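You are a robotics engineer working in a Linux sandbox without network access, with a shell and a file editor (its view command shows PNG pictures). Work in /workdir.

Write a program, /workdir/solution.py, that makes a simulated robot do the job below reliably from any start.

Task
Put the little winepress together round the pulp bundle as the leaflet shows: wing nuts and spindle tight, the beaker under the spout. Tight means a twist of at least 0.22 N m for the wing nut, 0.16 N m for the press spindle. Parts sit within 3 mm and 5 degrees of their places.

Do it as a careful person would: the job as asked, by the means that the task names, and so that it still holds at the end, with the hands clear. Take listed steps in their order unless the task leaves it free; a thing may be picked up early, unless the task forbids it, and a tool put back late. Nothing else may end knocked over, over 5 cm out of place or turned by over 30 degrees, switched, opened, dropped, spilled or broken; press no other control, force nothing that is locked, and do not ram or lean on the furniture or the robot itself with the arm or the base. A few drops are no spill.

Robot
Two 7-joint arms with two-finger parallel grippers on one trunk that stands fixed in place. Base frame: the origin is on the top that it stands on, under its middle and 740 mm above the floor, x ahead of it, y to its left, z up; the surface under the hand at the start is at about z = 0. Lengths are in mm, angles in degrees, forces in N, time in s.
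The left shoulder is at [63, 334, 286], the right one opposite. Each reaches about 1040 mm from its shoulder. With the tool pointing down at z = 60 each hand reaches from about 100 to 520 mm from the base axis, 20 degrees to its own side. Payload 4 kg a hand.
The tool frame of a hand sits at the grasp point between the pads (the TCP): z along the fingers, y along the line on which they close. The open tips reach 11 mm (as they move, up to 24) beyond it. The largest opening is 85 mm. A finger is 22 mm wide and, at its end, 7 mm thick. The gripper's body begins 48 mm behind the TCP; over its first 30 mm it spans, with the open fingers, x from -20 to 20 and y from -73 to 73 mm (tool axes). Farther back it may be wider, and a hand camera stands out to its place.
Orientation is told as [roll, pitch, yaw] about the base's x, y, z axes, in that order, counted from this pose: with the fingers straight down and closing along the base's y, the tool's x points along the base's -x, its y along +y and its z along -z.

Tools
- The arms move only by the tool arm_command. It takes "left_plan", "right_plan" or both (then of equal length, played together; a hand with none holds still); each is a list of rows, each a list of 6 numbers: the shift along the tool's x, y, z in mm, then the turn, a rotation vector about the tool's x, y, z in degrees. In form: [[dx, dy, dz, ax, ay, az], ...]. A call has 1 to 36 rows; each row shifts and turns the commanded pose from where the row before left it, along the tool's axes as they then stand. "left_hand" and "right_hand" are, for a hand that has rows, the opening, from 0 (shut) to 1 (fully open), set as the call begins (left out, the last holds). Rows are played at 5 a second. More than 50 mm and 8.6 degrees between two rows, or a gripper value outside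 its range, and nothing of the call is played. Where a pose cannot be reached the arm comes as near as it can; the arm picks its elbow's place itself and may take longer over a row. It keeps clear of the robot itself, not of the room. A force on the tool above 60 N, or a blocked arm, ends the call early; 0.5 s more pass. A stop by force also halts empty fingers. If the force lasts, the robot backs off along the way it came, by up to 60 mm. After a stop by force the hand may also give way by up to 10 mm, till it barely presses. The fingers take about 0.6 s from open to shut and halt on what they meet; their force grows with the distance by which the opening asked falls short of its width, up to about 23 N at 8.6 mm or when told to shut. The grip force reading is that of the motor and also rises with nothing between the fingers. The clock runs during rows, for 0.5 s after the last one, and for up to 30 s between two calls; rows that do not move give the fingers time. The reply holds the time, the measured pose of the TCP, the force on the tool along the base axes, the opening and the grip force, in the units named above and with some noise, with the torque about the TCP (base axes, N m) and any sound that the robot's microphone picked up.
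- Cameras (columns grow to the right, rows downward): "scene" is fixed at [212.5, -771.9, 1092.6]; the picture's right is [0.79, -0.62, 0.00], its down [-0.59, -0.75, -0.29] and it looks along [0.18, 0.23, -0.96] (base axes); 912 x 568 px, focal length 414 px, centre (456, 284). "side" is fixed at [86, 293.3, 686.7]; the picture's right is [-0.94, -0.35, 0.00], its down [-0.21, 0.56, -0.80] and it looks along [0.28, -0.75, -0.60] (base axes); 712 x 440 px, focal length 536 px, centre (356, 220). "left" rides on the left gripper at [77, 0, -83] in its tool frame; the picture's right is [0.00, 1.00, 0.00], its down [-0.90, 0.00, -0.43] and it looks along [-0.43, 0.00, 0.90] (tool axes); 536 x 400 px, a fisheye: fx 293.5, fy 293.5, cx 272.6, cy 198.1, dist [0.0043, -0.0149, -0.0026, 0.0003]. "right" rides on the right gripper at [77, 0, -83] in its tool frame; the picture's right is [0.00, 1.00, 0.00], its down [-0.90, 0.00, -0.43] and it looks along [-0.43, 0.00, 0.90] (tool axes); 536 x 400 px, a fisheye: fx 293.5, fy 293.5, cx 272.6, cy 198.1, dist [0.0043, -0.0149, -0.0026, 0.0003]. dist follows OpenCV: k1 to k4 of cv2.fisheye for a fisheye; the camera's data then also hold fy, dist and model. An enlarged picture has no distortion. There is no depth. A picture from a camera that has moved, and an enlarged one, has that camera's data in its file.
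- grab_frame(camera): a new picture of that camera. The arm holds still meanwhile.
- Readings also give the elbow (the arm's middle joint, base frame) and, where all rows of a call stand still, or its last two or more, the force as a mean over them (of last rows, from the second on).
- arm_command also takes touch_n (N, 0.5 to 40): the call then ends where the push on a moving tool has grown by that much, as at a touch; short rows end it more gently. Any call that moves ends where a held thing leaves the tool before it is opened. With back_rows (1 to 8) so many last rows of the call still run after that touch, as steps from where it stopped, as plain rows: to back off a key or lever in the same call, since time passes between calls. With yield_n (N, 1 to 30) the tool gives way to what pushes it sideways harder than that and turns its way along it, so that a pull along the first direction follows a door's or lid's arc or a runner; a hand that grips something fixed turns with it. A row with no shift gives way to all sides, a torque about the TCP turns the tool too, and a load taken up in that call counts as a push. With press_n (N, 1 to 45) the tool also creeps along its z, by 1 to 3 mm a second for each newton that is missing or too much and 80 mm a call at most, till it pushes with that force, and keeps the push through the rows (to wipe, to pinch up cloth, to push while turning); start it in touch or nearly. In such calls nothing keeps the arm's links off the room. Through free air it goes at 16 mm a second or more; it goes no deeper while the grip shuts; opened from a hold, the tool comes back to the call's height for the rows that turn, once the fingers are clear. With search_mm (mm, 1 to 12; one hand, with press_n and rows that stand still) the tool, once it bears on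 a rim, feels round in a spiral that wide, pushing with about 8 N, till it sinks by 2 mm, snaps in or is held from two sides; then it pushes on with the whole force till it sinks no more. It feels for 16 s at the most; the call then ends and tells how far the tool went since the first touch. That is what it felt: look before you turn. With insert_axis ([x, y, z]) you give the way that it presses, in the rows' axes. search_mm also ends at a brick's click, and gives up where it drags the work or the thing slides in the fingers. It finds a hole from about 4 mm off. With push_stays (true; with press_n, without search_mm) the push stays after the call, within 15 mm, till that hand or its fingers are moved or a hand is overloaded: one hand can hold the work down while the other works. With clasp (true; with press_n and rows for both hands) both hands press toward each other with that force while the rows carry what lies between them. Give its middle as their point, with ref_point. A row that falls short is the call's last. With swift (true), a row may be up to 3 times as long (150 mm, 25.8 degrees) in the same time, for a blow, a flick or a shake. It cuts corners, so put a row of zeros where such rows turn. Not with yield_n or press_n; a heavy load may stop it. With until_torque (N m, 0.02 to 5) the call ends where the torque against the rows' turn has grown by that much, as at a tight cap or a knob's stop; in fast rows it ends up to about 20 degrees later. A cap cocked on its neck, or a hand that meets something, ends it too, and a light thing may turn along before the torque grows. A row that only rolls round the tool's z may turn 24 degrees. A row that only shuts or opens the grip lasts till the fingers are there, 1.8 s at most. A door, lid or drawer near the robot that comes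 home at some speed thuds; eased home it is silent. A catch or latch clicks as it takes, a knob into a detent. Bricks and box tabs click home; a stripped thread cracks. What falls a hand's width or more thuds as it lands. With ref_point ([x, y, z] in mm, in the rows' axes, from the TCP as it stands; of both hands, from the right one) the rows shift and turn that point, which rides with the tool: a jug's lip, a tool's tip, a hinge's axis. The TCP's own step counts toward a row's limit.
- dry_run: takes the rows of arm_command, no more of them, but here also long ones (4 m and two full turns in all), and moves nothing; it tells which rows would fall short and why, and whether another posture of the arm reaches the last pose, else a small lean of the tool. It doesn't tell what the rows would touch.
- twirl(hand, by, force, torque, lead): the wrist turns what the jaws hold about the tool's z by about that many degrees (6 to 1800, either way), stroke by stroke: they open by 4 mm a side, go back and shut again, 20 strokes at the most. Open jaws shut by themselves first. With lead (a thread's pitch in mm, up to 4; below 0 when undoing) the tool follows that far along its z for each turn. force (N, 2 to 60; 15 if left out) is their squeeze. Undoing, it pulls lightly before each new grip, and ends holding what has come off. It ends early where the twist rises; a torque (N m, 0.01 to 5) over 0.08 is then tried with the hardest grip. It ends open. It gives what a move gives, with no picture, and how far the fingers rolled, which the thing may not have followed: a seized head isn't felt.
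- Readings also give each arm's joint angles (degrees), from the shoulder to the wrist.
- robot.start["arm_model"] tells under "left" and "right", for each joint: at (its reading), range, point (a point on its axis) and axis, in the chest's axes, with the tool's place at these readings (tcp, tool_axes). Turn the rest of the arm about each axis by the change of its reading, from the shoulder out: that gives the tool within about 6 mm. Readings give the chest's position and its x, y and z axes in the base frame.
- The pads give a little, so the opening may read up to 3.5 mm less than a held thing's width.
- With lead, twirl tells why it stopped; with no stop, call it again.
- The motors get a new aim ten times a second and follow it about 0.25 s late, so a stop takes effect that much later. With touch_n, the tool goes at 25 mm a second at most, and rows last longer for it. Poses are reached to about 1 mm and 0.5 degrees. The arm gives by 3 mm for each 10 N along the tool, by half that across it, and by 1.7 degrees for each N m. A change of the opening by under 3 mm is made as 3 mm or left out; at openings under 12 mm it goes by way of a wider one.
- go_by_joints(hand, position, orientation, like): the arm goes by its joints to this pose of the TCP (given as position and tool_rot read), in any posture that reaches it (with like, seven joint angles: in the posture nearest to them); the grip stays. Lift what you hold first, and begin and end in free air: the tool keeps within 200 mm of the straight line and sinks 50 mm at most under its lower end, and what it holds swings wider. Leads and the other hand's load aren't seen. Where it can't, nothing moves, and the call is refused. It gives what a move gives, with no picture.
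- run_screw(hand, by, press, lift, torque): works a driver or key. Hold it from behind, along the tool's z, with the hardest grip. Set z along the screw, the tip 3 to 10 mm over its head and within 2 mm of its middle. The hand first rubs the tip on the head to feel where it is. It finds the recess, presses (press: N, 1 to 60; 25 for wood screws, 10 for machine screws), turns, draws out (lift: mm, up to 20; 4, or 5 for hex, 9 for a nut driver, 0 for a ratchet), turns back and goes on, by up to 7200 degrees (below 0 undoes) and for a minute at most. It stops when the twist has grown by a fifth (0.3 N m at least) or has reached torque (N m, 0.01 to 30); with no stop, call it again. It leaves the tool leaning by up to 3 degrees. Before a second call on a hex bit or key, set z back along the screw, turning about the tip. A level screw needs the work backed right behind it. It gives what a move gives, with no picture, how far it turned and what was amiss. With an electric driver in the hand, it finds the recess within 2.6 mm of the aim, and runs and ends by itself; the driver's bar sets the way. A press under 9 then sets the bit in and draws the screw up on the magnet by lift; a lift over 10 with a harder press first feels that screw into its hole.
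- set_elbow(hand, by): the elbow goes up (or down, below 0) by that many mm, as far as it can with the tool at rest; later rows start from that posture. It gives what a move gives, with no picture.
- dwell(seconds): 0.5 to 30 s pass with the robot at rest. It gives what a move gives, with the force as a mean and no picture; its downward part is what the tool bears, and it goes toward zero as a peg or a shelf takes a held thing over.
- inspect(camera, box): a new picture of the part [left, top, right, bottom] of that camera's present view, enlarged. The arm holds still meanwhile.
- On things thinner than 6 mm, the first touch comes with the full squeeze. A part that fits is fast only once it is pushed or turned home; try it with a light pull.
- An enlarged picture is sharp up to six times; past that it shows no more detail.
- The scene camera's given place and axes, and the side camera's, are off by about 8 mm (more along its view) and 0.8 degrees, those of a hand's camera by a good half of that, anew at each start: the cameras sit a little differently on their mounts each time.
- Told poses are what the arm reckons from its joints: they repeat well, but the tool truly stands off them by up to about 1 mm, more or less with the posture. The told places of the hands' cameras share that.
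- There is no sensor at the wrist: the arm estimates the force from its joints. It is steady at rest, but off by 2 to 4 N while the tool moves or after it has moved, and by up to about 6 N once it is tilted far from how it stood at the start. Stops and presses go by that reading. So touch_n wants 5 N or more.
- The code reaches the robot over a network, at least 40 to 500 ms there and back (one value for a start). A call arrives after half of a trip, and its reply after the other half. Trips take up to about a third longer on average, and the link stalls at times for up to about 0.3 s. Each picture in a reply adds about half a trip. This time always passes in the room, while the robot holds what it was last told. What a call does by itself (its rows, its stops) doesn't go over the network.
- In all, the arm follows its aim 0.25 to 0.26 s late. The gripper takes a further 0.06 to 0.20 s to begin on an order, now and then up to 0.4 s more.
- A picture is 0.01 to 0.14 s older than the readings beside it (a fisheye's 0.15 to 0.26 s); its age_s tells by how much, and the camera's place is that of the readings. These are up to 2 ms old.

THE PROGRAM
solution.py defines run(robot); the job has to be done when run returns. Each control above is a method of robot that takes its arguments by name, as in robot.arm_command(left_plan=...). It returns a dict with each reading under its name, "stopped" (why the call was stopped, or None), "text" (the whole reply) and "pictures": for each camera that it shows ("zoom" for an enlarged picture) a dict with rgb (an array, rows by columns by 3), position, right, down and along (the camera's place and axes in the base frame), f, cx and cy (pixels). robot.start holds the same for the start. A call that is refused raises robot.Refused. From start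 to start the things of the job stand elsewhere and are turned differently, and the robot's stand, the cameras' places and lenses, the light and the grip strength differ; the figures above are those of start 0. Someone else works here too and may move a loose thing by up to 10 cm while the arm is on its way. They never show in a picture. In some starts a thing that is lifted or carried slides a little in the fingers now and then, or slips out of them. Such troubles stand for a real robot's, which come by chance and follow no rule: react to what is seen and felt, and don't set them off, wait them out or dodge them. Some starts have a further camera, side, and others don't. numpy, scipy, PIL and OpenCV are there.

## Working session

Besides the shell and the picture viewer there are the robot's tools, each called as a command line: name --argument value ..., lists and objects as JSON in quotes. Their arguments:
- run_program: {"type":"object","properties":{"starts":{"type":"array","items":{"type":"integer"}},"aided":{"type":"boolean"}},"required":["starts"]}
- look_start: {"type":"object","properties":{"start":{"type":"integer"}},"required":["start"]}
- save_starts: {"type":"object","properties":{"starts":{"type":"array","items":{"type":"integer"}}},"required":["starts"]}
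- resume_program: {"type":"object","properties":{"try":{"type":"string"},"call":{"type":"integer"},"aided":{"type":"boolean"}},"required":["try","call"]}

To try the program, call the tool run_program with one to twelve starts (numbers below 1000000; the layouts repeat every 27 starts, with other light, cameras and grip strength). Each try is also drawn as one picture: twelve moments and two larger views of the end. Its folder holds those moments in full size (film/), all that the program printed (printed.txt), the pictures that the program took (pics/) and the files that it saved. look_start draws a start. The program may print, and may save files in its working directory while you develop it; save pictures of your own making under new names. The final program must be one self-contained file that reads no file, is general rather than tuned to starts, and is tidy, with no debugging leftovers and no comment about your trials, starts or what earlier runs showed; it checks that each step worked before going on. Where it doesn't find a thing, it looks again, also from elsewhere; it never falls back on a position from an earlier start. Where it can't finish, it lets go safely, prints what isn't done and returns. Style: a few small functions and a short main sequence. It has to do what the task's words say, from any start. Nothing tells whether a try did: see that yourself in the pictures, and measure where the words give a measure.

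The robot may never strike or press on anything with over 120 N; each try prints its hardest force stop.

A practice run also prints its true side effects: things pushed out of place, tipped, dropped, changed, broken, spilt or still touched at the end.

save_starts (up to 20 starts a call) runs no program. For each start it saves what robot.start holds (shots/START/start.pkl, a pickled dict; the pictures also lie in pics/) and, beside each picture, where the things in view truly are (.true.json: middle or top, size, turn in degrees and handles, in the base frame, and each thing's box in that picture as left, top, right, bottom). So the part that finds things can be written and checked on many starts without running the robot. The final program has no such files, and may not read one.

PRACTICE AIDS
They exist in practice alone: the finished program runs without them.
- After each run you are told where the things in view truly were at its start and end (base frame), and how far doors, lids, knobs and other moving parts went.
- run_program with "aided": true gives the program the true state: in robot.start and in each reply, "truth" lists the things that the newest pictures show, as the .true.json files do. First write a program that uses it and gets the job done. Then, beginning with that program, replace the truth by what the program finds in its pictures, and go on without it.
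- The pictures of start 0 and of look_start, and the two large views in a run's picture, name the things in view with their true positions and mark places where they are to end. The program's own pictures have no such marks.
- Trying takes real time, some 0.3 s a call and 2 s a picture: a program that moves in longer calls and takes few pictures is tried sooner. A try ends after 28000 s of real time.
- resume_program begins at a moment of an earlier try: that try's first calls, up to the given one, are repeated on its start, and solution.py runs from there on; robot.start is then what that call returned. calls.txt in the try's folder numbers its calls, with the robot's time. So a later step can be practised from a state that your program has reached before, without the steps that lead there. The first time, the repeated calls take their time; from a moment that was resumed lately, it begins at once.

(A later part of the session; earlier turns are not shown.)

```bash
cd /workdir && wc -l src/*.py && cp -r src src_036 && cat src/35_parts.py src/50_bench.py
```

```text
   76 src/10_geometry.py
  185 src/20_shapes.py
  190 src/30_vision.py
  183 src/35_parts.py
  222 src/40_motion.py
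  266 src/50_bench.py
  137 src/55_grips.py
  317 src/60_work.py
   22 src/dev.py
 1598 total


# ---------------------------------------------------------------- the parts, and finding them

class Kind:
    """A kind of part.

    In a close view its edges match at least as well as match. tint is its hue, saturation and
    brightness against the table, each with its scatter (side_tint if it lies), and spots are points that
    show it. It looks the same after a turn by period (0: by any). rests are the ways in which it can lie,
    and falls further ones after a mishap, give or take slack in mm and degrees; lying it may roll by so much.
    Each pinch is a frame between the pads with its y along their closing, the width there, how far
    the fingertips go below it, and how far they may lean. The weak pinches only serve to set it
    down in another way.
    """

    def __init__(self, name, shape, match, tint, spots, period=0, pinches=(), weak=(), rests=(np.eye(4),),
                 falls=(), slack=0.4, roll=0, side_tint=None):
        self.name, self.shape, self.match, self.spots = name, shape, match, np.array(spots)
        self.tints = {False: np.array(tint), True: np.array(side_tint or tint)}
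        self.period, self.pinches, self.weak = period, list(pinches), list(weak)
        self.middle, self.slack, self.roll = (shape.skin.min(0) + shape.skin.max(0)) / 2, slack, roll
        self.radius = norm(shape.skin - self.middle, axis=1).max()
        self.rests, self.falls = ([pose(*-self.centre(X)[:2]) @ X for X in ways] for ways in (rests, falls))

    def centre(self, X):
        return placed(X, self.middle[None])[0]

    def likeness(self, colours, lies):
        """How much colours (logarithms, against the table) look like this kind: 0 to 1."""
        (red, green, blue), (usual, scatter) = np.moveaxis(colours, -1, 0), self.tints[lies].T
        offsets = np.stack([np.degrees(np.arctan2(blue - green, red - green)), np.hypot(red - green, blue - green),
                            (red + green + blue) / 3], -1) - usual
        offsets[..., 0] = (offsets[..., 0] + 180) % 360 - 180
        return np.exp(-0.5 * ((offsets / scatter) ** 2).sum(-1)).astype(np.float32)

    def stances(self, fallen, spacing):
        """The poses in which such a part can rest with its middle over the origin; its ends lie so far apart."""
        for rest in self.rests + self.falls * fallen:
            period = self.period if tilt(rest) < 45 else 360
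            for yaw in np.linspace(0, period, int(np.radians(period) * self.radius / spacing) + 1, endpoint=False):
                yield pose(yaw=yaw) @ rest

    def fit(self, X, views, others, reach, slack=None, turn=None):
        """The pose of such a part that lies within about reach of X, and how well it matches."""
        slack, lies = slack or self.slack, tilt(X) > 45
        turn = turn or (np.degrees(reach / self.radius) if self.period or lies else 0)
        spread = reach, reach, slack, slack, slack + self.roll * lies, turn
        return fit(self.shape, X, views, spread, others, pose(*self.centre(X), bearing(X[:3, 0])))


def all_round(frame, *pinch, by=15, over=180):
    return [(pose(yaw=yaw) @ frame, *pinch) for yaw in range(0, over, by)]


ANY = (0, 1000)
OAK = (-51, 9), (0.44, 0.16), ANY
KINDS = {kind.name: kind for kind in (
    Kind('base', PRESS, 0.2, ((-12, 10), (0.5, 0.2), ANY), 
         np.vstack([circle(89, 70, corners=6), box((-125, 125), (-45, 45), (28,)), box((-12, 12), (-130, -116), (4,))]),
         360),
    Kind('leaflet', LEAFLET, 0.2, ((-47, 20), (0.14, 0.1), (0.05, 0.4)), box((10,), range(-200, 201, 25), (17,)), 360),
    Kind('rack', RACK, 0.2, OAK, box((-70, -26, 26, 70), (-60, -24, 24, 60), (20,)), 180),
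    Kind('block', BLOCK, 0.2, OAK, box((-20, 20), (-20, 20), (30,)), 90),
    Kind('beam', BEAM, 0.38, ((-9, 10), (0.78, 0.25), ANY), box((-135, -90, -40, 40, 90, 135), (-10, 10), (18,)), 180,
         [(pose(z=10), 34, 7, 30)]),
    Kind('hoop', HOOP, 0.35, (ANY, (0.07, 0.15), (0.15, 0.5)), circle(63, 19, corners=12), 0,
         all_round(pose(0, 63, 14), 15, 4, 20, over=360)),
    Kind('follower', FOLLOWER, 0.33, ((-37, 10), (0.41, 0.15), (-0.67, 0.35)), circle(40, 13, corners=12), 0,
         all_round(pose(z=34), 40, 8, 40)),
    Kind('bundle', BUNDLE, 0.18, ((-5, 18), (0.27, 0.12), ANY), circle(32, 32, corners=12), 0,
         all_round(pose(z=47), 20.5, 8, 40), rests=[pose(z=4)], slack=2),
    Kind('stave', STAVE, 0.3, OAK, box((-12, 0, 12), (0,), (10, 47, 84)), 180,
         [(pose(z=79), 9, 12, 45), (pose(z=84, yaw=90), 34, 3.5, 50)],
         [pinch for z in (47, 10) for pinch in ((pose(z=z), 9, 10, 45), (pose(z=z, yaw=90), 34, 3.5, 50))],
         rests=[pose(z=4.5, roll=90)], falls=[pose(z=17.4, pitch=90), pose()], slack=1),
    Kind('beaker', BEAKER, 0.26, ((60, 55), (0.08, 0.1), (-0.42, 0.25)), circle(22, 34, corners=12), 0,
         all_round(pose(z=30), 48, 6, 45) + all_round(pose(0, 22.7, 32), 5, 6, 45, over=360),
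         falls=[pose(z=23.1, roll=87.4)], side_tint=((112, 25), (0.3, 0.12), ANY)),
    Kind('spindle', SPINDLE, 0.23, (ANY, (0.11, 0.12), (-0.95, 0.25)), box((-22, -11, 0, 11, 22), (0,), (60,)), 180,
         [(pose(z=60.5, yaw=90), 56, 8, 50)],
         [(pose(z=37, yaw=90), 13, 7, 45)] + [(pose(x, 0, 60.5, roll=90), 16, 7, 15) for x in (-21, 21)],
         rests=[pose(z=11, roll=90)], falls=[pose(z=68.5, roll=180)], slack=1.5, roll=3),
    Kind('nut', NUT, 0.25, ((-67, 10), (0.65, 0.25), ANY), [(-17, 0, 14), (0, 0, 6), (17, 0, 14)], 180,
         [(pose(z=6.5), 18.8, 4, 10)], [(pose(z=15.5, yaw=90), 46, 9.3, 45), (pose(z=8, roll=90), 16, 6, 15)],
         rests=[pose(z=9.5, roll=90), pose()], slack=1, roll=8),
)}
POCKETS = [pose(x, y, 5) for x in (-52, 0, 52) for y in (-48, 0, 48)]
IN_BLOCK = [pose(z=5, yaw=yaw) for yaw in range(0, 180, 15)]
HOLDERS = {'stave': ('rack', POCKETS), 'spindle': ('block', IN_BLOCK)}
SEATS = {'bundle': [pose(z=78.5)], 'stave': SLOTS, 'hoop': [pose(z=136)], 'follower': [pose(z=114)],
         'beam': [pose(z=172)], 'nut': STUDS, 'spindle': [pose(z=169)], 'beaker': [UNDER_SPOUT]}


class Part:
    def __init__(self, kind, X):
        self.kind, self.X = kind, X
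        self.seat, self.done, self.searches = None, False, 0
        self.homes, self.tried = [], []  # where on the table it was taken from; the grips that were tried on it

    @property
    def centre(self):
        return self.kind.centre(self.X)

    @property
    def skin(self):
        return placed(self.X, self.kind.shape.skin)


class Chart:
    """The table as seen from straight above, put together from several views.

    news gives for each height a map of where a part may be looked for at all.
    """

    cell = 3
    grid = np.stack(np.meshgrid(np.arange(-90, 750, cell), np.arange(-1030, 362, cell), [0.0]), -1)[:, :, 0]

    def __init__(self, views, things, news=lambda z: 1):
        self.views, self.things, self.news = views, things, news
        self.layer, self.tinted = lru_cache(None)(self.draw_layer), lru_cache(None)(self.draw_tint)
        self.table, self.free = np.zeros(3), Room(things).height(self.grid) < 10
        ahead = self.draw_layer(0)[160:-40, 30:-60, 2:]
        ahead = ahead[ahead.min(2) > 3]  # what no view shows is black
        self.table = np.median(ahead[np.ptp(ahead - np.median(ahead, 0), axis=1) < 0.18], 0)
        self.bare = np.uint8(blurred((np.ptp(self.layer(0)[..., 2:], axis=2) < 0.18).astype(np.float32), 4) > 0.8)
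        patches = cv2.findContours(self.bare, cv2.RETR_EXTERNAL, cv2.CHAIN_APPROX_SIMPLE)[0]
        self.top = cv2.fillConvexPoly(0 * self.bare, cv2.convexHull(max(patches, key=cv2.contourArea)), 1)

    def open_spots(self):
        """Places in easy reach with bare table all round."""
        spots = np.vstack([circle(r, 0, *SHOULDER[:2], -80, 48, 8) for r in (400, 330, 470, 540)])
        clearance = cv2.distanceTransform(self.bare, cv2.DIST_L2, 3) * self.cell
        return spots[sample(clearance, (spots[:, :2] - self.grid[0, 0, :2]) / self.cell) > 55]

    def draw_layer(self, z):
        """The edge field and the colours in the plane at height z."""
        total, weight = 0, 0
        coarse = self.grid[2::4, 2::4] + (0, 0, z)
        for view in self.views:
            image = sample(blurred(view.image, 0.6), view.pixels(pose(z=z), self.grid)) - self.table.astype(np.float32)
            seen = view.shows(coarse.reshape(-1, 3), self.things).reshape(coarse.shape[:2])
            seen = seen * (400 / norm(coarse - view.camera[:3, 3], axis=2)) ** 4
            seen = cv2.resize(cv2.erode(seen, np.ones((2, 2))), image.shape[1::-1])[..., None]
            total, weight = total + np.dstack([edge_field(image), image]) * seen, weight + seen
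        return (total / (weight + 1e-3)).astype(np.float32)

    def draw_tint(self, z, kind, lies):
        return kind.likeness(self.layer(z)[..., 2:], lies) * self.news(z) * (self.free | (not lies))

    def changes(self, z, earlier, X, reach):
        """Where the plane at height z looks other than on an earlier chart, is hidden, or is within reach of X."""
        colours = self.layer(z)[..., 2:]
        change = norm(blurred(colours - earlier.layer(z)[..., 2:], 1), axis=2) / 0.12 - 1
        return (change.clip(0) + ~colours.any(2) + (norm(self.grid[..., :2] - X[:2, 3], axis=2) < reach)).clip(0, 1)

    def likeness(self, kind, X):
        """How well the colours at a pose suit a kind of part."""
        return np.mean([sample(self.tinted(6 * round(p[2] / 6), kind, tilt(X) > 45),
                               (p[None, :2] - self.grid[0, 0, :2]) / self.cell) for p in placed(X, kind.spots)])

    def matches(self, kind, fallen):
        """The free places at which the chart looks most like a part of that kind."""
        def at(maps, point, *more):
            x, y = np.round(point[:2] / self.cell).astype(int)
            return np.roll(maps(6 * round(point[2] / 6), *more), (-y, -x), (0, 1))

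        edges = lru_cache(None)(lambda z: blurred(self.layer(z)[..., :2], 0.7))
        stances, scores = list(kind.stances(fallen, 6)), []
        for X in stances:
            points, ways = kind.shape.outline(placed(inv(X), np.array([[0, 0, 600]]))[0])
            points, ways = placed(X, points), ways @ X[:3, :3].T
            use = np.flatnonzero((abs(ways[:, 2]) < 0.5) & (points[:, 2] < 105))
            use = use[::len(use) // 40 + 1]
            outline = sum(at(edges, p) @ d for p, d in zip(points[use], -doubled(ways[use, :2]).astype(np.float32)))
            tint = sum(at(self.tinted, p, kind, tilt(X) > 45) for p in placed(X, kind.spots))
            scores.append(outline / len(use) * tint / len(kind.spots))
        best, which, found = np.max(scores, 0) * self.top * self.free, np.argmax(scores, 0), []
        for _ in range(8 if fallen else 4):
            cell = np.unravel_index(best.argmax(), best.shape)
            found.append(pose(*self.grid[cell]) @ stances[which[cell]])
            cv2.circle(best, (int(cell[1]), int(cell[0])), 60 if kind.radius > 200 else 6, 0, -1)
        return found


# ---------------------------------------------------------------- looking and travelling

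def lookouts(again):
    """High poses from which the hand camera sees the whole table; other ones for a second look."""
    stand = pose(400, 0, 350, 270, 15) if again else pose(380, 0, 400, 90, 15)
    return [pose(*SHOULDER[:2], yaw=swing) @ stand @ DOWN for swing in range(-88 if again else -75, 76, 27)]


class Bench:
    """The hand, and what is known of the things on the table."""

    def __init__(self, robot):
        self.robot, self.hand = robot, Hand(robot)
        self.lens = robot.start['pictures']['right']
        View.mount, View.error = inv(self.hand.at) @ camera_pose(self.lens), np.eye(4)
        self.parts, self.first_views, self.open_spots = [], [], []
        self.held = self.hold = self.pinched = None  # the part in the fingers, its pose there and their opening

    @property
    def base(self):
        return self.parts[0]

    def all(self, name):
        return [part for part in self.parts if part.kind.name == name]

    def things(self, *but):
        return [(TRUNK, np.eye(4))] + [(part.kind.shape, part.X) for part in self.parts if part not in but]

    def near(self, X, reach, *but):
        """The things that may hide something at X."""
        return [(shape, Y) for shape, Y in self.things(*but)[1:]
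                if norm(placed(Y, shape.skin)[:, :2] - X[:2, 3], axis=1).min() < reach]

    def racked(self, part):
        pockets = self.all('rack')[0].X @ POCKETS
        return (part.kind.name == 'stave' and part is not self.held and tilt(part.X) < 10
                and norm((pockets - part.X)[:, :3, 3], axis=1).min() < 12)

    def riders(self, stand):
        """A thing and the parts that move with it."""
        return [part for part in self.parts if part is stand or stand is self.base and part.done
                or stand.kind.name == 'rack' and self.racked(part)]

    def look(self, points=None):
        """A new picture: enlarged round the points, if they take up a small part of it."""
        size = np.array(self.lens['rgb'].shape[1::-1])
        uv = to_pixels(self.lens, placed(inv(self.hand.at @ View.mount), points)) if points is not None else [0 * size, size]
        low, high = np.clip([np.min(uv, 0) - 20, np.max(uv, 0) + 20], 0, size)
        half = max(50, *(high - low) / 2)
        if half > 180:
            reply = self.robot.grab_frame(camera='right')
        else:
            middle = np.clip((low + high) / 2, half, size - half)
            reply = self.robot.inspect(camera='right', box=[int(n) for n in (*middle - half, *middle + half)])
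        load = [(self.held.kind.shape, self.hold)] if self.held and points is None else []
        return View(next(iter(reply['pictures'].values())), self.hand.width, load)

    def travel(self, goal, width=None):
        """Take the hand and what it holds to goal, clear of all things."""
        hand, room = self.hand, Room(self.things(self.held))
        points = np.vstack([gripper(round(w)).skin for w in (hand.width, width or hand.width)]
                           + ([placed(self.hold, self.held.kind.shape.skin)] if self.held else []))
        hand.lift_elbow()
        for attempt in range(2):
            cost, path = min(((room.cost(path, points), path) for path in routes(hand.aim, goal)), key=lambda way: way[0])
            log('  travel', show(goal @ DOWN), 'cost', cost, len(path), 'top', path[:, 2, 3].max().round())  #dev
            if cost < np.inf and hand.can_follow(path):
                stopped = hand.play([*path[1:], goal], width)
                if stopped:
                    raise Failed(stopped)
                if norm(gap(hand.at, goal)) < 4:
                    return hand.lift_elbow()
            if not attempt:
                self.unfold(goal)
        raise Failed('the arm has no way there')

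    def aside(self, X):
        """The shift that takes a part at X out from under the spout; none if it is not there."""
        under = norm((self.base.X @ UNDER_SPOUT - X)[:3, 3]) < 30
        return pose(*-28 * under * self.base.X[:3, 1])

    def check_grip(self):
        """Make sure that the held part is still between the fingers."""
        if self.hand.width < self.pinched * 0.4:
            part, self.held = self.held, None
            part.X = self.hand.at @ self.hold
            self.search(part)
            raise Failed(f'the {part.kind.name} has slipped out')

    def let_go(self, part, width):
        """Open the fingers to that width and draw them back from a part."""
        if self.held:
            part.X, self.held = self.hand.at @ self.hold, None
        self.hand.grip(width)
        back = self.hand.aim @ pose(z=-22 * (tilt(self.hand.aim) < 140))  # leaning fingers may be under a handle
        self.hand.play(through([self.hand.aim, *way_out(back, self.aside(part.X), 15, HOVER)], 20))
        self.hand.grip(85)

    def unfold(self, goal):
        """Rise, and take an easy posture high above goal, or else on the hand's own side."""
        self.hand.move(raised(self.hand.aim, max(0, 380 - self.hand.aim[2, 3])))
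        _, swing, *_, yaw = to_polar(self.hand.aim)
        for polar in (overhead(to_polar(goal), 400, 0), (310, swing, 400, 0, 0, yaw)):
            with suppress(Failed):
                return self.hand.go_by_joints(from_polar(polar))

    def park_left(self):
        """Take the left arm out of the way."""
        x, y, z = self.robot.start['left_position']
        corners = [T @ DOWN for T in (pose(x, y, z), pose(460, y, 420), pose(380, 330, 450, 30), pose(150, 680, 450, 100))]
        path = np.concatenate([corners[:1], through(corners, 45)])
        self.robot.arm_command(left_plan=gap(path[:-1], path[1:]).tolist())

    def overview(self, again=False):
        """Wide pictures of the whole table."""
        views = []
        for T in lookouts(again)[::1 if bearing(self.hand.aim[:3, 3] - SHOULDER) < 0 else -1]:
            self.travel(T, None if self.held else 85)
            views.append(self.look())
        return views

    def guesses(self, kind, chart, lost):
        """Poses that a part of that kind may have, each with how far off it may be."""
        holder, places = HOLDERS.get(kind.name, ('', ()))
        poses = chart.matches(kind, lost) + [stand.X @ X for stand in self.all(holder) for X in places]
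        if kind.name == 'base':
            poses = np.concatenate([spun(X, 180) for X in poses[:2]])  # only the spout tells its front from its back
        seats = [self.base.X @ seat for seat in SEATS.get(kind.name, ()) if lost]
        return [(X, 3) for X in poses] + [(X, 2 if kind.period else 15) for X in seats]

    def find(self, name, chart, last):
        """The pose at which a chart best shows a further part of that kind, or None; it was last seen at last."""
        kind, found = KINDS[name], [(0.06, None)]
        for X, reach in self.guesses(kind, chart, last is not None):
            others = self.near(X, 150)
            views = clearest(chart.views, placed(X, kind.shape.skin[::5]), others)
            if name == 'base':
                X, quality = fit(PRESS, X, views[:1], (6, 6, 5, 0.7, 0.7, 3))
            else:
                X, quality = kind.fit(X, views, others, reach)
            if name == 'leaflet' and X[:2, 0] @ X[:2, 3] < 300:
                continue  # it stands behind the work and faces the robot
            if all(norm(part.centre - kind.centre(X)) > 18 for part in self.all(name)):
                away = 0 if last is None else norm((X - last)[:2, 3])
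                found.append((quality * chart.likeness(kind, X) / (1 + (away / 400) ** 2), X))
                log('  candidate', name, show(X), round(quality, 2), round(found[-1][0], 2))  #dev
        return max(found, key=itemgetter(0))[1]

    def discover(self, name, chart, last=None):
        """The pose of a further part of that kind; what the chart does not show is looked for from elsewhere."""
        X = self.find(name, chart, last)
        if X is None:
            X = self.find(name, Chart(self.overview(again=True), self.things(), chart.news), last)
        if X is None:
            raise Lost(f'the {name} is not to be seen')
        log('found', name, show(X))  #dev
        return X

    def take_stock(self, again):
        """Find the press, the parts and what is in the way, and calibrate the camera."""
        self.parts, self.first_views = [], self.overview(again)
        for names in (('base', 'leaflet'),
                      ('rack', 'block', 'beam', 'hoop', 'follower', 'bundle', 'beaker', 'spindle', 'nut', 'nut')):
            chart = Chart(self.first_views, self.things())
            for name in names:
                self.parts.append(Part(KINDS[name], self.discover(name, chart)))
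            if 'base' in names:
                self.calibrate(self.base)
        self.open_spots = chart.open_spots()
        self.parts += [Part(KINDS['stave'], self.all('rack')[0].X @ pocket) for pocket in POCKETS]

    def survey(self):
        """Clear the view and take stock; if that fails, once more from elsewhere."""
        self.park_left()
        self.hand.go_by_joints(lookouts(False)[1])
        try:
            self.take_stock(again=False)
        except Failed:
            self.take_stock(again=True)

    def search(self, part):
        """Find a part that is not where it was thought to be; returns how far from there it is."""
        log('SEARCH', part.kind.name)  #dev
        part.searches += 1
        if part.searches > 10:
            raise Lost(f'the {part.kind.name} is lost')
        views, known, riders = self.overview(), self.parts, self.riders(part)
        self.parts = [other for other in known if other not in riders and other is not self.held]
        try:
            chart, earlier = Chart(views, self.things()), Chart(self.first_views, self.things())
            chart.news = partial(chart.changes, earlier=earlier, X=part.X, reach=part.kind.radius + 30)
            X = self.discover(part.kind.name, chart, part.X)
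        finally:
            self.parts = known
        if tilt(X) < 45:
            X = min(spun(X, part.kind.period or 360), key=lambda X: norm(gap(part.X, X)))
        before, shift = part.centre, X @ inv(part.X)
        for rider in riders:
            rider.X = shift @ rider.X
        return norm(part.centre - before)

    def sight(self, part, reach):
        """Put the pose of a part right by a close look, or else search for it; returns whether it was there."""
        view, rack, kind = self.look(part.skin), self.all('rack')[0], part.kind
        if self.racked(part):
            self.check_stand(rack, view)
        if self.locate(part, view, reach):
            return True
        if (not self.racked(part) or self.search(rack) < 8) and self.search(part) < 25:  # it lies in another way
            others, spot = self.near(part.X, 150, part), pose(*part.centre[:2])
            X, quality = max((kind.fit(spot @ X, [view], others, 14) for X in kind.stances(True, 16)), key=itemgetter(1))
            log('restance', round(quality, 2), show(X)); keep(view, kind.shape, X, others)  #dev
            part.X = X if quality > kind.match else part.X
        return False

    def locate(self, part, view, reach=2, slack=None):
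        """Put the pose of a part right by a close view; returns whether it is there."""
        kind, others = part.kind, self.near(part.X, 150, part)
        doubts = [(reach, slack), (9, 2), (4, 10)]
        if self.racked(part) or part.done:
            doubts = [(2, 2, 20) if part.done else (1.5, slack)]
        X, quality = narrowest((kind.fit(part.X, [view], others, *doubt) for doubt in doubts), 1.3 * kind.match)
        log('locate', part.kind.name, round(quality, 2), show(X), 'moved', gap(part.X, X)); keep(view, part.kind.shape, X, self.near(part.X, 150, part))  #dev
        if quality > kind.match:
            part.X = X
        return quality > kind.match

    def check_hold(self, view):
        """Put right how the held part sits in the fingers; returns whether it shows there."""
        kind, pivot = self.held.kind, view.tool @ pose(z=15)
        fits = (fit(kind.shape, view.tool @ self.hold, [view], (slide, 0.7, slide, skew, swing, skew), (), pivot)
                for slide, swing, skew in ((1.3, 1, 0.8), (3, 4, 1), (6, 8, 1), (5, 18, 9)))
        X, quality = narrowest(fits, 1.5 * kind.match)
        log('hold', kind.name, round(quality, 2), 'moved', gap(pivot, X @ inv(view.tool @ self.hold) @ pivot)); keep(view, kind.shape, X, ())  #dev
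        if quality > kind.match:
            self.hold = inv(view.tool) @ X
        return quality > kind.match

    def check_stand(self, stand, view, *loose):
        """Put right where the press or the rack stands, with all that it holds; returns whether it is there."""
        riders = [part for part in self.riders(stand) if part not in loose]
        group = Group([(part.kind.shape, inv(stand.X) @ part.X) for part in riders])
        others = [(part.kind.shape, part.X) for part in loose]
        others += [(self.held.kind.shape, view.tool @ self.hold)] if self.held else []
        fits = (fit(group, raised(stand.X, -stand.X[2, 3]), [view], (far, far, 1, 0, 0, turn), others)
                for far, turn in ((1.5, 0.3), (6, 2)))
        X, quality = narrowest(fits, 1.6 * stand.kind.match)
        log('press' if stand is self.base else 'rack', round(quality, 2), 'moved', gap(stand.X, X)); keep(view, group, X, others)  #dev
        shift = X @ inv(stand.X)
        for part in riders if quality > stand.kind.match else ():
            part.X = shift @ part.X
        return quality > stand.kind.match

    def calibrate(self, base):
        """Look at the press from several sides, to learn its place and how the camera sits."""
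        views, swing = [], bearing(base.X[:3, 3] - SHOULDER)
        for yaw, height in ((35, 330), (95, 190), (155, 330), (215, 190), (275, 330)):
            T = pose(*base.X[:2, 3], height, swing + yaw) @ pose(-30, 0, 0, 0, 10) @ DOWN
            if strain(T) < 1.5:
                self.travel(T)
                views.append(self.look(placed(base.X, np.vstack([circle(95, 70), circle(30, 4, 0, -116)]))))
        fingers = finger_faces(self.hand.grip(20))
        close_up = self.look(placed(self.hand.at, fingers.marks[:, :3]))
        base.X, base.done = calibrate(views, base.X, close_up, fingers), True
```

```bash
cd /workdir && cat src/55_grips.py src/60_work.py
```

```text
# ---------------------------------------------------------------- choosing grips

CLEARANCE = 13  # by so much the fingers open wider than a part, to take it and to let it go
HOVER = 55  # the hand looks at a part from this far above its grip

Grip = namedtuple('Grip', 'cost T width job seat')  # a tool pose, and the seat of the job that it is good for


class Job:
    """The poses in which a part may end; it is lowered into them from rise above.

    They ride with the press unless they are on_table. The part may be let go from drop above them,
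    or where it stops within depth of them, and has to sit no more than within to their side.
    A loose part can be slid about there.
    """

    def __init__(self, seats, rise, depth, within=3, drop=0, loose=False, on_table=False):
        self.seats, self.rise, self.depth, self.within = np.array(seats), rise, depth, within
        self.drop, self.loose, self.on_table = drop, loose, on_table

    def frame(self, bench):
        return np.eye(4) if self.on_table else bench.base.X


def grips(kind, pinches, X):
    """The tool poses from which a part at X can be pinched, each with the width to expect."""
    slender = np.ptp(kind.shape.skin, axis=0).argmax() == 2
    for frame, width, depth, most in pinches:
        C = X @ frame
        for side, lean in product((1, -1) if abs(C[2, 1]) < 0.45 else (), range(-most, most + 1, 5)):
            level = pose(*C[:3, 3], bearing(side * C[:3, 1]) - 90)
            sin, cos = abs(np.sin(np.radians(lean))), np.cos(np.radians(lean))
            x = min(0.15 * abs(lean), 11 - depth * sin)  # towards the lower corner of the leaning pad
            z = finger_reach(width) - (depth - (11 - x) * sin) / cos
            T = level @ pose(pitch=lean) @ DOWN @ pose(x * np.sign(lean), 0, -z)
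            sight = (C - T @ View.mount)[:3, 3]
            if not slender or abs(sight @ X[:3, 2]) < 0.95 * norm(sight):  # seen end on, its tilt would not show
                yield T, width


def effort(T, room, width, aside, rise):
    """How awkward it is to work at tool poses T and to get away from them; infinite where it can't be done."""
    cost = strain(T) + 0.5 * strain(aside @ raised(T, rise)) + ((180 - tilt(T)) / 45) ** 2
    cost[tilt(T) < 112] = np.inf
    points, fine = np.vstack([gripper(round(w)).skin for w in (width, width + CLEARANCE)]), np.isfinite(cost)
    tips, body, T = points[points[:, 2] > -12], points[points[:, 2] <= -12], T[fine]
    barred = (room.hits(raised(T, 8), tips) | room.hits(raised(T, -3), body)
              | room.hits(aside @ raised(T, HOVER - 3), gripper(85).skin))
    arm = np.linspace(SHOULDER, (T @ pose(z=-HAND))[:, :3, 3], 16)[5:]
    close = room.hits(T, body[body[:, 2] < -45], wide=True) + 2 * (arm[..., 2] - 55 < room.height(arm, True)).any(0)
    cost[fine] += np.where(barred, np.inf, close)
    return cost


def easiest_seat(bench, job, hold, width, room):
    """The cost of the easiest seat of a job for a part that is held like that, and that seat."""
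    key = job, width, *hold.round(2).flat
    if key not in room.easiest:
        goals = raised(job.frame(bench) @ job.seats, job.drop)
        costs = effort(goals @ inv(hold), room, width, bench.aside(goals[0]), job.rise)
        costs += abs(joints(goals @ inv(hold))[6]) / 300
        room.easiest[key] = costs.min(), job.seats[costs.argmin()]
    return room.easiest[key]


def best_grip(bench, part, X, job, room):
    """The easiest grip that takes a part from X to a seat of the job; grips tried before count as harder."""
    kind, best = part.kind, Grip(np.inf, None, None, job, None)
    options = list(grips(kind, kind.pinches + kind.weak * job.on_table, X))
    for width in dict.fromkeys(width for _, width in options):
        T = np.array([T for T, w in options if w == width])
        cost = effort(T, room, width, bench.aside(X), HOVER) + norm(gap(bench.hand.aim, T)[:, 3:], axis=1) / 300
        cost += sum(norm(gap(failed, T)[:, 3:], axis=1) < 12 for failed in part.tried)
        for i in np.argsort(cost):
            if cost[i] < best.cost:
                more, seat = easiest_seat(bench, job, inv(T[i]) @ X, width, room)
                best = min(best, Grip(cost[i] + more, T[i], width, job, seat), key=lambda grip: grip.cost)
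        if best.cost < np.inf:
            break
    return best


def stops(bench, part, room):
    """Where a part can be set down to be gripped anew: first upright, then lying."""
    def on_table(rest):
        poses = [pose(*spot[:2], 0, yaw) @ rest
                 for spot in (part.centre, *vacated, *bench.open_spots) for yaw in range(0, 360, 30)]
        free = [X for X in poses if not room.hits(raised(X, 16), skin, wide=True)]
        return Job(free[:48], 25, 8, drop=2, on_table=True)

    kind, skin = part.kind, part.kind.shape.skin
    vacated = [X[:3, 3] for name in ('hoop', 'follower', 'beam') for X in bench.all(name)[0].homes]
    upright = [on_table(pose())]
    if kind.name == 'stave':
        pockets = [X for pocket in POCKETS for X in spun(bench.all('rack')[0].X @ pocket, 180)]
        upright.insert(0, Job([X for X in pockets if not room.hits(raised(X, 35), skin)], 35, 10, on_table=True))
    if kind.name == 'spindle':
        upright = [Job(spun(bench.all('block')[0].X @ IN_BLOCK[0], 30), 45, 14, on_table=True)]
    lying = [on_table(rest) for rest in kind.rests + kind.falls if tilt(rest) > 45]
    return [stop for stop in upright + lying if len(stop.seats)]


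def plan_drag(bench, part, room):
    """The tool pose at which to touch a part on its top, and the shift that takes it most into the open."""
    def crowding(shift):
        way = placed(step(np.outer(np.arange(1, 7) / 6, gap(np.eye(4), shift))), skin + (0, 0, 3))
        return (5 * (way[..., 2] < room.height(way)).mean() + (way[-1, :, 2] + 13 < room.height(way[-1], True)).mean()
                + abs(norm(way[-1, :, :2].mean(0) - SHOULDER[:2]) - 400) / 500)

    skin, ends = part.skin, np.ptp(part.kind.shape.skin, axis=0)
    along = part.X[:2, ends.argmax()] * max(0, ends.max() / 2 - 15)
    T = np.array([pose(*part.centre[:2] + share * along, skin[:, 2].max(), yaw, lean) @ DOWN @ pose(z=-finger_reach(0))
                  for share, yaw, lean in product((0, 1, -1), range(0, 360, 20), (0, 15, -15, 30, -30))])
    first = effort(T, room, 0, np.eye(4), HOVER) + np.arange(len(T)) / len(T) / 5
    for shift in sorted((pose(*way) for way in circle(70, 0, corners=16)), key=crowding)[:6]:
        costs = first + effort(shift @ T, room, 0, np.eye(4), HOVER)
        if np.isfinite(costs).any():
            return T[costs.argmin()], shift
    raise Failed(f'the {part.kind.name} lies out of reach')


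def plan(bench, part, job):
    """The grip for the job itself, or else for a stop on the way to it; None if there is neither."""
    room = Room(bench.things(part))
    grip = best_grip(bench, part, part.X, job, room)
    for stop in stops(bench, part, room) if grip.T is None else ():
        costs = np.min([[best_grip(bench, part, X, onward, room).cost + 5 * (onward is not job) for X in stop.seats]
                        for onward in {job, grip.job}], axis=0)
        if np.isfinite(costs).any():
            stop.seats = stop.seats[costs < costs.min() + 0.7]
            grip = best_grip(bench, part, part.X, stop, room)
        if grip.T is not None:
            break
    log('grip', part.kind.name, 'direct' if grip.job is job else 'stop', round(grip.cost, 2), None if grip.T is None else show(grip.T @ DOWN), grip.width)  #dev
    return None if grip.T is None else grip


# ---------------------------------------------------------------- picking and placing

def hover(bench, part, grip):
    """Go above a part, for the grip like that one which suits it as it is now seen. Returns that grip."""
    kind, X = part.kind, raised(part.X, grip.job.drop / 2 * (part.X[2, 3] > 100))  # the hoop, but no stave with it
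    poses = [T for T, width in grips(kind, kind.pinches + kind.weak, X) if width == grip.width]
    T = min(poses, key=lambda T: norm(gap(grip.T, T) * (0.2, 0.2, 0.2, 1, 1, 1)), default=grip.T)
    bench.hand.move(bench.hand.toward(bench.aside(X) @ raised(T, HOVER)), wait=2)
    return grip._replace(T=T)


def drag(bench, part):
    """Draw a part on the table into the open, with the shut fingertips pressed on its top."""
    hand, room = bench.hand, Room(bench.things(part))
    T, shift = plan_drag(bench, part, room)
    log('DRAG', show(T @ DOWN), shift[:2, 3])  #dev
    bench.travel(raised(T, HOVER), 0)
    if hand.move(raised(T, -8), 10, touch_n=6):
        hand.press(line(hand.aim, shift @ hand.aim, 6))
        part.X = shift @ part.X
    hand.move(raised(hand.aim, HOVER), 20)


def approach(bench, part, job):
    """Hover over a part until two looks agree on its place. Returns the grip for it."""
    for _ in range(3):
        grip = plan(bench, part, job)
        if grip is None:
            break
        part.tried.append(grip.T)
        bench.travel(bench.aside(part.X) @ raised(grip.T, HOVER), 85)
        for look in range(4):
            before, seen = part.centre, bench.sight(part, 2 if look else 4)
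            shift = norm(part.centre[:2] - before[:2])
            if not seen or shift > 10:
                break
            grip = hover(bench, part, grip)
            if look and shift < 2.5:
                return grip
    if bench.search(part) < 25 and part.centre[2] < 40:
        drag(bench, part)
    raise Failed(f'the {part.kind.name} cannot be gripped where it lies')


def close_on(bench, part, grip):
    """From its hover, bring the fingers down round a part and shut them. If they miss it, they go back."""
    hand, aside = bench.hand, bench.aside(part.X)
    hand.grip(grip.width + CLEARANCE)
    hand.play(through(way_out(inv(aside) @ raised(hand.aim, -HOVER), aside, 15, HOVER)[::-1], 10), touch_n=10)
    caught = hand.at[2, 3] < grip.T[2, 3] + 5 and abs(hand.grip(0) - grip.width) < 4
    if not caught:
        bench.let_go(part, grip.width + CLEARANCE)
    return caught


def pick(bench, part, grip):
    """From its hover, take hold of a part, lift it, and see that it has come along as it should."""
    hand, aside = bench.hand, bench.aside(part.X)
    if not close_on(bench, part, grip):
        if len(part.tried) % 3 == 0:  # what was taken for it may be something else
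            bench.search(part)
        raise Failed(f'the fingers missed the {part.kind.name}')
    bench.held, bench.hold, bench.pinched = part, inv(hand.at) @ part.X, hand.width
    if part.X[2, 3] < 20:
        part.homes.append(part.X)
    slowly = through(way_out(hand.aim, aside, 4, 20), 5)
    hand.play([*slowly, *line(slowly[-1], raised(slowly[-1], max(30, np.ptp(part.skin[:, 2]) - 8)), 20)])
    bench.check_grip()
    if not bench.check_hold(bench.look(placed(hand.at @ bench.hold, part.kind.shape.skin))):
        raise Failed(f'the {part.kind.name} is not held as it should be')


def lower(hand, end, job, aside):
    """Bring the hand down to end, feeling for the way in if need be. Returns whether it has got there."""
    T = hand.toward(end)
    corners = way_out(T, aside, 4, job.rise)[:0:-1]
    if hand.move(corners[0], wait=1):
        return False
    hand.play(through([*corners, raised(T, -5 - job.drop)], 10), touch_n=8)
    touch = raised(hand.aim, 2)
    log('put', 'short by', gap(end, hand.at), round(hand.at[2, 3] - end[2, 3], 1))  #dev
    for _ in range(3):  # the crossbeam may find one stud at a time
        if hand.at[2, 3] < end[2, 3] + job.depth or aside[:2, 3].any() or not hand.feel():
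            break
    if hand.at[2, 3] < touch[2, 3] - 4: log('put', 'short by', gap(end, hand.at), round(hand.at[2, 3] - end[2, 3], 1))  #dev
    if hand.at[2, 3] < end[2, 3] + job.depth and norm((hand.at - end)[:2, 3]) < 8:
        return True
    hand.play(through([hand.aim, touch, aside @ raised(T, touch[2, 3] - T[2, 3]), corners[0]], 10))
    return False


def line_up(bench, job, seat):
    """Hover over a seat of a job until a look finds the held part right above it."""
    def above():
        X = job.frame(bench) @ seat
        return bench.aside(X) @ raised(X, job.drop + job.rise) @ inv(bench.hold)

    kind = bench.held.kind
    for _ in range(3):
        bench.travel(above())
        bench.check_grip()
        places = bench.hand.at @ bench.hold, job.frame(bench) @ seat
        view = bench.look(np.vstack([placed(X, kind.shape.skin) for X in places]))
        if not (bench.check_hold(view) or job.on_table):
            break
        seen = job.on_table or bench.check_stand(bench.base, view) or bench.check_stand(bench.base, bench.look())
        if not seen and bench.search(bench.base) < 8:
            raise Failed('the press does not show clearly')
        if norm(gap(bench.hand.at, above())) < 8:
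            return
    raise Failed(f'the {kind.name} has slid in the fingers')


def put(bench, job, seat):
    """Lower the held part onto a seat of a job and let go."""
    part = bench.held
    for _ in range(2):
        line_up(bench, job, seat)
        X = job.frame(bench) @ seat
        if lower(bench.hand, raised(X, job.drop) @ inv(bench.hold), job, bench.aside(X)):
            bench.let_go(part, bench.pinched + CLEARANCE)
            part.X = X
            return
    raise Failed(f'the {part.kind.name} does not go into its place')


def set_aside(bench):
    """Put the held part down, back where it came from if that can be done."""
    hand, part = bench.hand, bench.held
    room = Room(bench.things(part))
    for stop in (Job(part.homes[-1:], 35, 10, on_table=True), *stops(bench, part, room)):
        with suppress(Failed):
            if bench.held and len(stop.seats):
                bench.check_grip()
                cost, seat = easiest_seat(bench, stop, bench.hold, bench.pinched, room)
                if cost < np.inf:
                    put(bench, stop, seat)
    if bench.held:
        hand.move(raised(hand.aim, 20 - hand.aim[2, 3]), 20, touch_n=6)
        bench.let_go(part, bench.pinched + CLEARANCE)


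def offset(bench, part, seat, within):
    """How far to the side of its seat on the press a part is seen; infinite unless it is upright and down."""
    view = bench.look(np.vstack([part.skin, placed(bench.base.X, circle(70, 70))]))
    if bench.locate(part, view, 2, 1.5):
        bench.check_stand(bench.base, view, part)
        shift, ray = part.centre - part.kind.centre(bench.base.X @ seat), part.centre - view.camera[:3, 3]
        log('offset', part.kind.name, shift - ray * shift[2] / min(ray[2], -0.6 * norm(ray)), shift[2].round(1), round(tilt(part.X), 1))  #dev
        if abs(shift[2]) < 4 and tilt(part.X) < 1.6 * within:
            return shift[:2] - ray[:2] * shift[2] / min(ray[2], -0.6 * norm(ray))  # its distance shows least well
    return np.full(2, np.inf)


def nudge(bench, part, grip, beyond):
    """Take hold of a part that stands on the press below the hand, and slide it onto its seat and so far beyond."""
    hand = bench.hand
    log('NUDGE', beyond)  #dev
    if not close_on(bench, part, hover(bench, part, grip._replace(T=hand.aim))):
        return
    for _ in range(3):
        shift = offset(bench, part, grip.seat, grip.job.within) - beyond
        if not 1 < norm(shift) < 12:
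            break
        before = hand.at
        hand.move(pose(*-shift) @ hand.aim, 2, wait=1)
        part.X = hand.at @ inv(before) @ part.X
    bench.let_go(part, grip.width + CLEARANCE)


def settle(bench, part, grip):
    """See that a part sits on its seat; one that stands loose there is nudged to its middle."""
    job, beyond = grip.job, np.zeros(2)
    shift = offset(bench, part, grip.seat, job.within)
    for near in (1.7, 2.1, 2.5) * job.loose:
        if near < norm(shift) < 12:
            nudge(bench, part, grip, beyond)
            shift = offset(bench, part, grip.seat, job.within)
            beyond = -0.7 * shift.clip(-3, 3)  # it may creep back as it is let go
    if norm(shift) > job.within:
        raise Failed(f'the {part.kind.name} sits badly')
    part.done, part.seat = True, grip.seat


def install(bench, part, job):
    """Bring a part to one of the seats of a job and see that it sits there."""
    trouble = Failed(f'the {part.kind.name} cannot be brought upright')
    for _ in range(10):
        try:
            grip = approach(bench, part, job)
            pick(bench, part, grip)
            put(bench, grip.job, grip.seat)
            if grip.job is job:
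                return settle(bench, part, grip)
            part.tried.clear()
        except Lost:
            raise
        except Failed as error:
            log('TROUBLE', error)  #dev
            trouble = error
            if bench.held:
                set_aside(bench)
    raise trouble


def fit_all(bench, name, every, **way):
    """Put each part of a kind on a seat of its own, turned by any multiple of every."""
    for part in sorted(bench.all(name), key=lambda part: norm(part.X[:2, 3] - SHOULDER[:2])):
        taken = [inv(bench.base.X) @ other.X for other in bench.all(name) if other.done]
        free = [seat for seat in SEATS[name] if all(norm((seat - X)[:2, 3]) > 15 for X in taken)]
        install(bench, part, Job(np.concatenate([spun(seat, every) for seat in free]), **way))
        state(bench, name + str(len(taken)))  #dev


# ---------------------------------------------------------------- tightening

TIGHT = 0.4  # N m; more than is asked, since the twist is read only roughly


def straddle(bench, part, tips, hub, wide):
    """Bring the open fingers down beside the hub of a nut or the spindle, their tips at that height."""
    def over_hub():
        return spun(pose(*part.X[:2, 3], tips + finger_reach(hub), bearing(part.X[:3, 0])), 180) @ DOWN

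    hand = bench.hand
    bench.travel(raised(min(over_hub(), key=lambda T: abs(joints(T)[6] - 15)), HOVER), 85)
    if not bench.locate(part, bench.look(part.skin)):
        raise Failed(f'the {part.kind.name} does not show on the press')
    T = min(over_hub(), key=lambda T: norm(gap(hand.aim, T)))
    hand.move(hand.toward(raised(T, HOVER)), wait=2, width=wide)
    if hand.move(raised(hand.aim, -HOVER), 10, touch_n=10) and hand.at[2, 3] > T[2, 3] + 3:
        bench.let_go(part, wide)
        raise Failed(f'the fingers do not get round the {part.kind.name}')


def screw_down(hand, hub, wide, pitch, travel):
    """Turn what is between the fingers, half a turn at a time. Returns whether it has come tight."""
    idle, height = [hand.twist], hand.aim[2, 3]
    for stroke in range(22):
        free = hand.at
        if abs(hand.grip(0) - hub) > 5:
            return False
        start, turn, nearly = hand.at, joints(hand.aim)[6] + 90, (stroke + 2.5) * pitch / 2 > travel
        stopped = hand.roll(turn, 7 if nearly else 12, pitch * turn / 360, until_torque=0.35)
        log('stroke', stroke, round(turn), hand.twist, bool(stopped))  #dev
        for _ in range(14 if stopped else 0):
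            hand.roll(3.5, 2)
            log('prove', round(hand.twist - np.median(idle), 2), hand.width)  #dev
            if hand.twist - np.median(idle) > TIGHT:
                return True
        shift = ((start + hand.at) / 2 - free)[:2, 3]  # a hand that is off the axis is drawn round it
        if turn > 150 and not stopped and 0.8 < norm(shift) < 6:
            log('recentre', shift)  #dev
            hand.move(pose(*shift) @ hand.aim)
        back = 180 if joints(hand.aim)[6] < -30 else 0
        hand.roll(-back, 18, hand.aim[2, 3] - height, wait=3, width=wide)
        idle.append(hand.twist)
    return False


def tighten(bench, name, tips, hub, pitch, travel):
    """Screw each part of a kind down by travel, until it is tight, and see that it has gone down."""
    for part in bench.all(name):
        wide, seat = 2 * part.kind.shape.skin[:, 0].max() + 14, raised(part.seat, -travel)
        for _ in range(3):
            straddle(bench, part, tips, hub, wide)
            tight = screw_down(bench.hand, hub, wide, pitch, travel)
            part.X = pose(*bench.hand.at[:2, 3], seat[2, 3], bearing(bench.hand.at[:3, 0]) + 25 * tight)
            bench.let_go(part, wide)
            if norm(offset(bench, part, seat, 4)) < 8 and tight:
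                break
        else:
            raise Failed(f'the {name} does not come tight')
        state(bench, 'tight' + name + str(bench.all(name).index(part)))  #dev


# ---------------------------------------------------------------- the job

def withdraw(bench):
    """Put down what the hand still holds, and take the hand clear."""
    if bench.held:
        set_aside(bench)
    with suppress(Failed):
        bench.travel(min(lookouts(False), key=lambda T: norm(gap(bench.hand.aim, T))), 85)


STEPS = (
    ('finding the parts', Bench.survey),
    ('bundle', partial(fit_all, name='bundle', every=15, rise=50, depth=10, loose=True)),
    ('staves', partial(fit_all, name='stave', every=180, rise=105, depth=7)),
    ('hoop', partial(fit_all, name='hoop', every=15, rise=38, depth=4, drop=6.5, loose=True)),
    ('follower', partial(fit_all, name='follower', every=15, rise=60, depth=12, loose=True)),
    ('crossbeam', partial(fit_all, name='beam', every=180, rise=45, depth=6)),
    ('wing nuts', partial(fit_all, name='nut', every=15, rise=25, depth=2.5)),
    ('tightening the wing nuts', partial(tighten, name='nut', tips=193, hub=18.5, pitch=1.25, travel=7.5)),
    ('spindle', partial(fit_all, name='spindle', every=15, rise=45, depth=10, within=5)),
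    ('tightening the spindle', partial(tighten, name='spindle', tips=203, hub=21, pitch=1.75, travel=10.5)),
    ('beaker', partial(fit_all, name='beaker', every=15, rise=70, depth=6, loose=True)),
)


def run(robot):
    _LOG[0] = None; _KEEP.clear()  #dev
    bench = Bench(robot)
    for number, (_, action) in enumerate(STEPS):
        try:
            action(bench)
            if number == 0: state(bench, 'survey')  #dev
        except (Failed, robot.Refused) as error:
            log('GAVE UP', error)  #dev
            print(f'Stopped: {error}. Not done:', ', '.join(name for name, _ in STEPS[number:]))
            break
    else:
        print('The winepress is together.')
    withdraw(bench)
```

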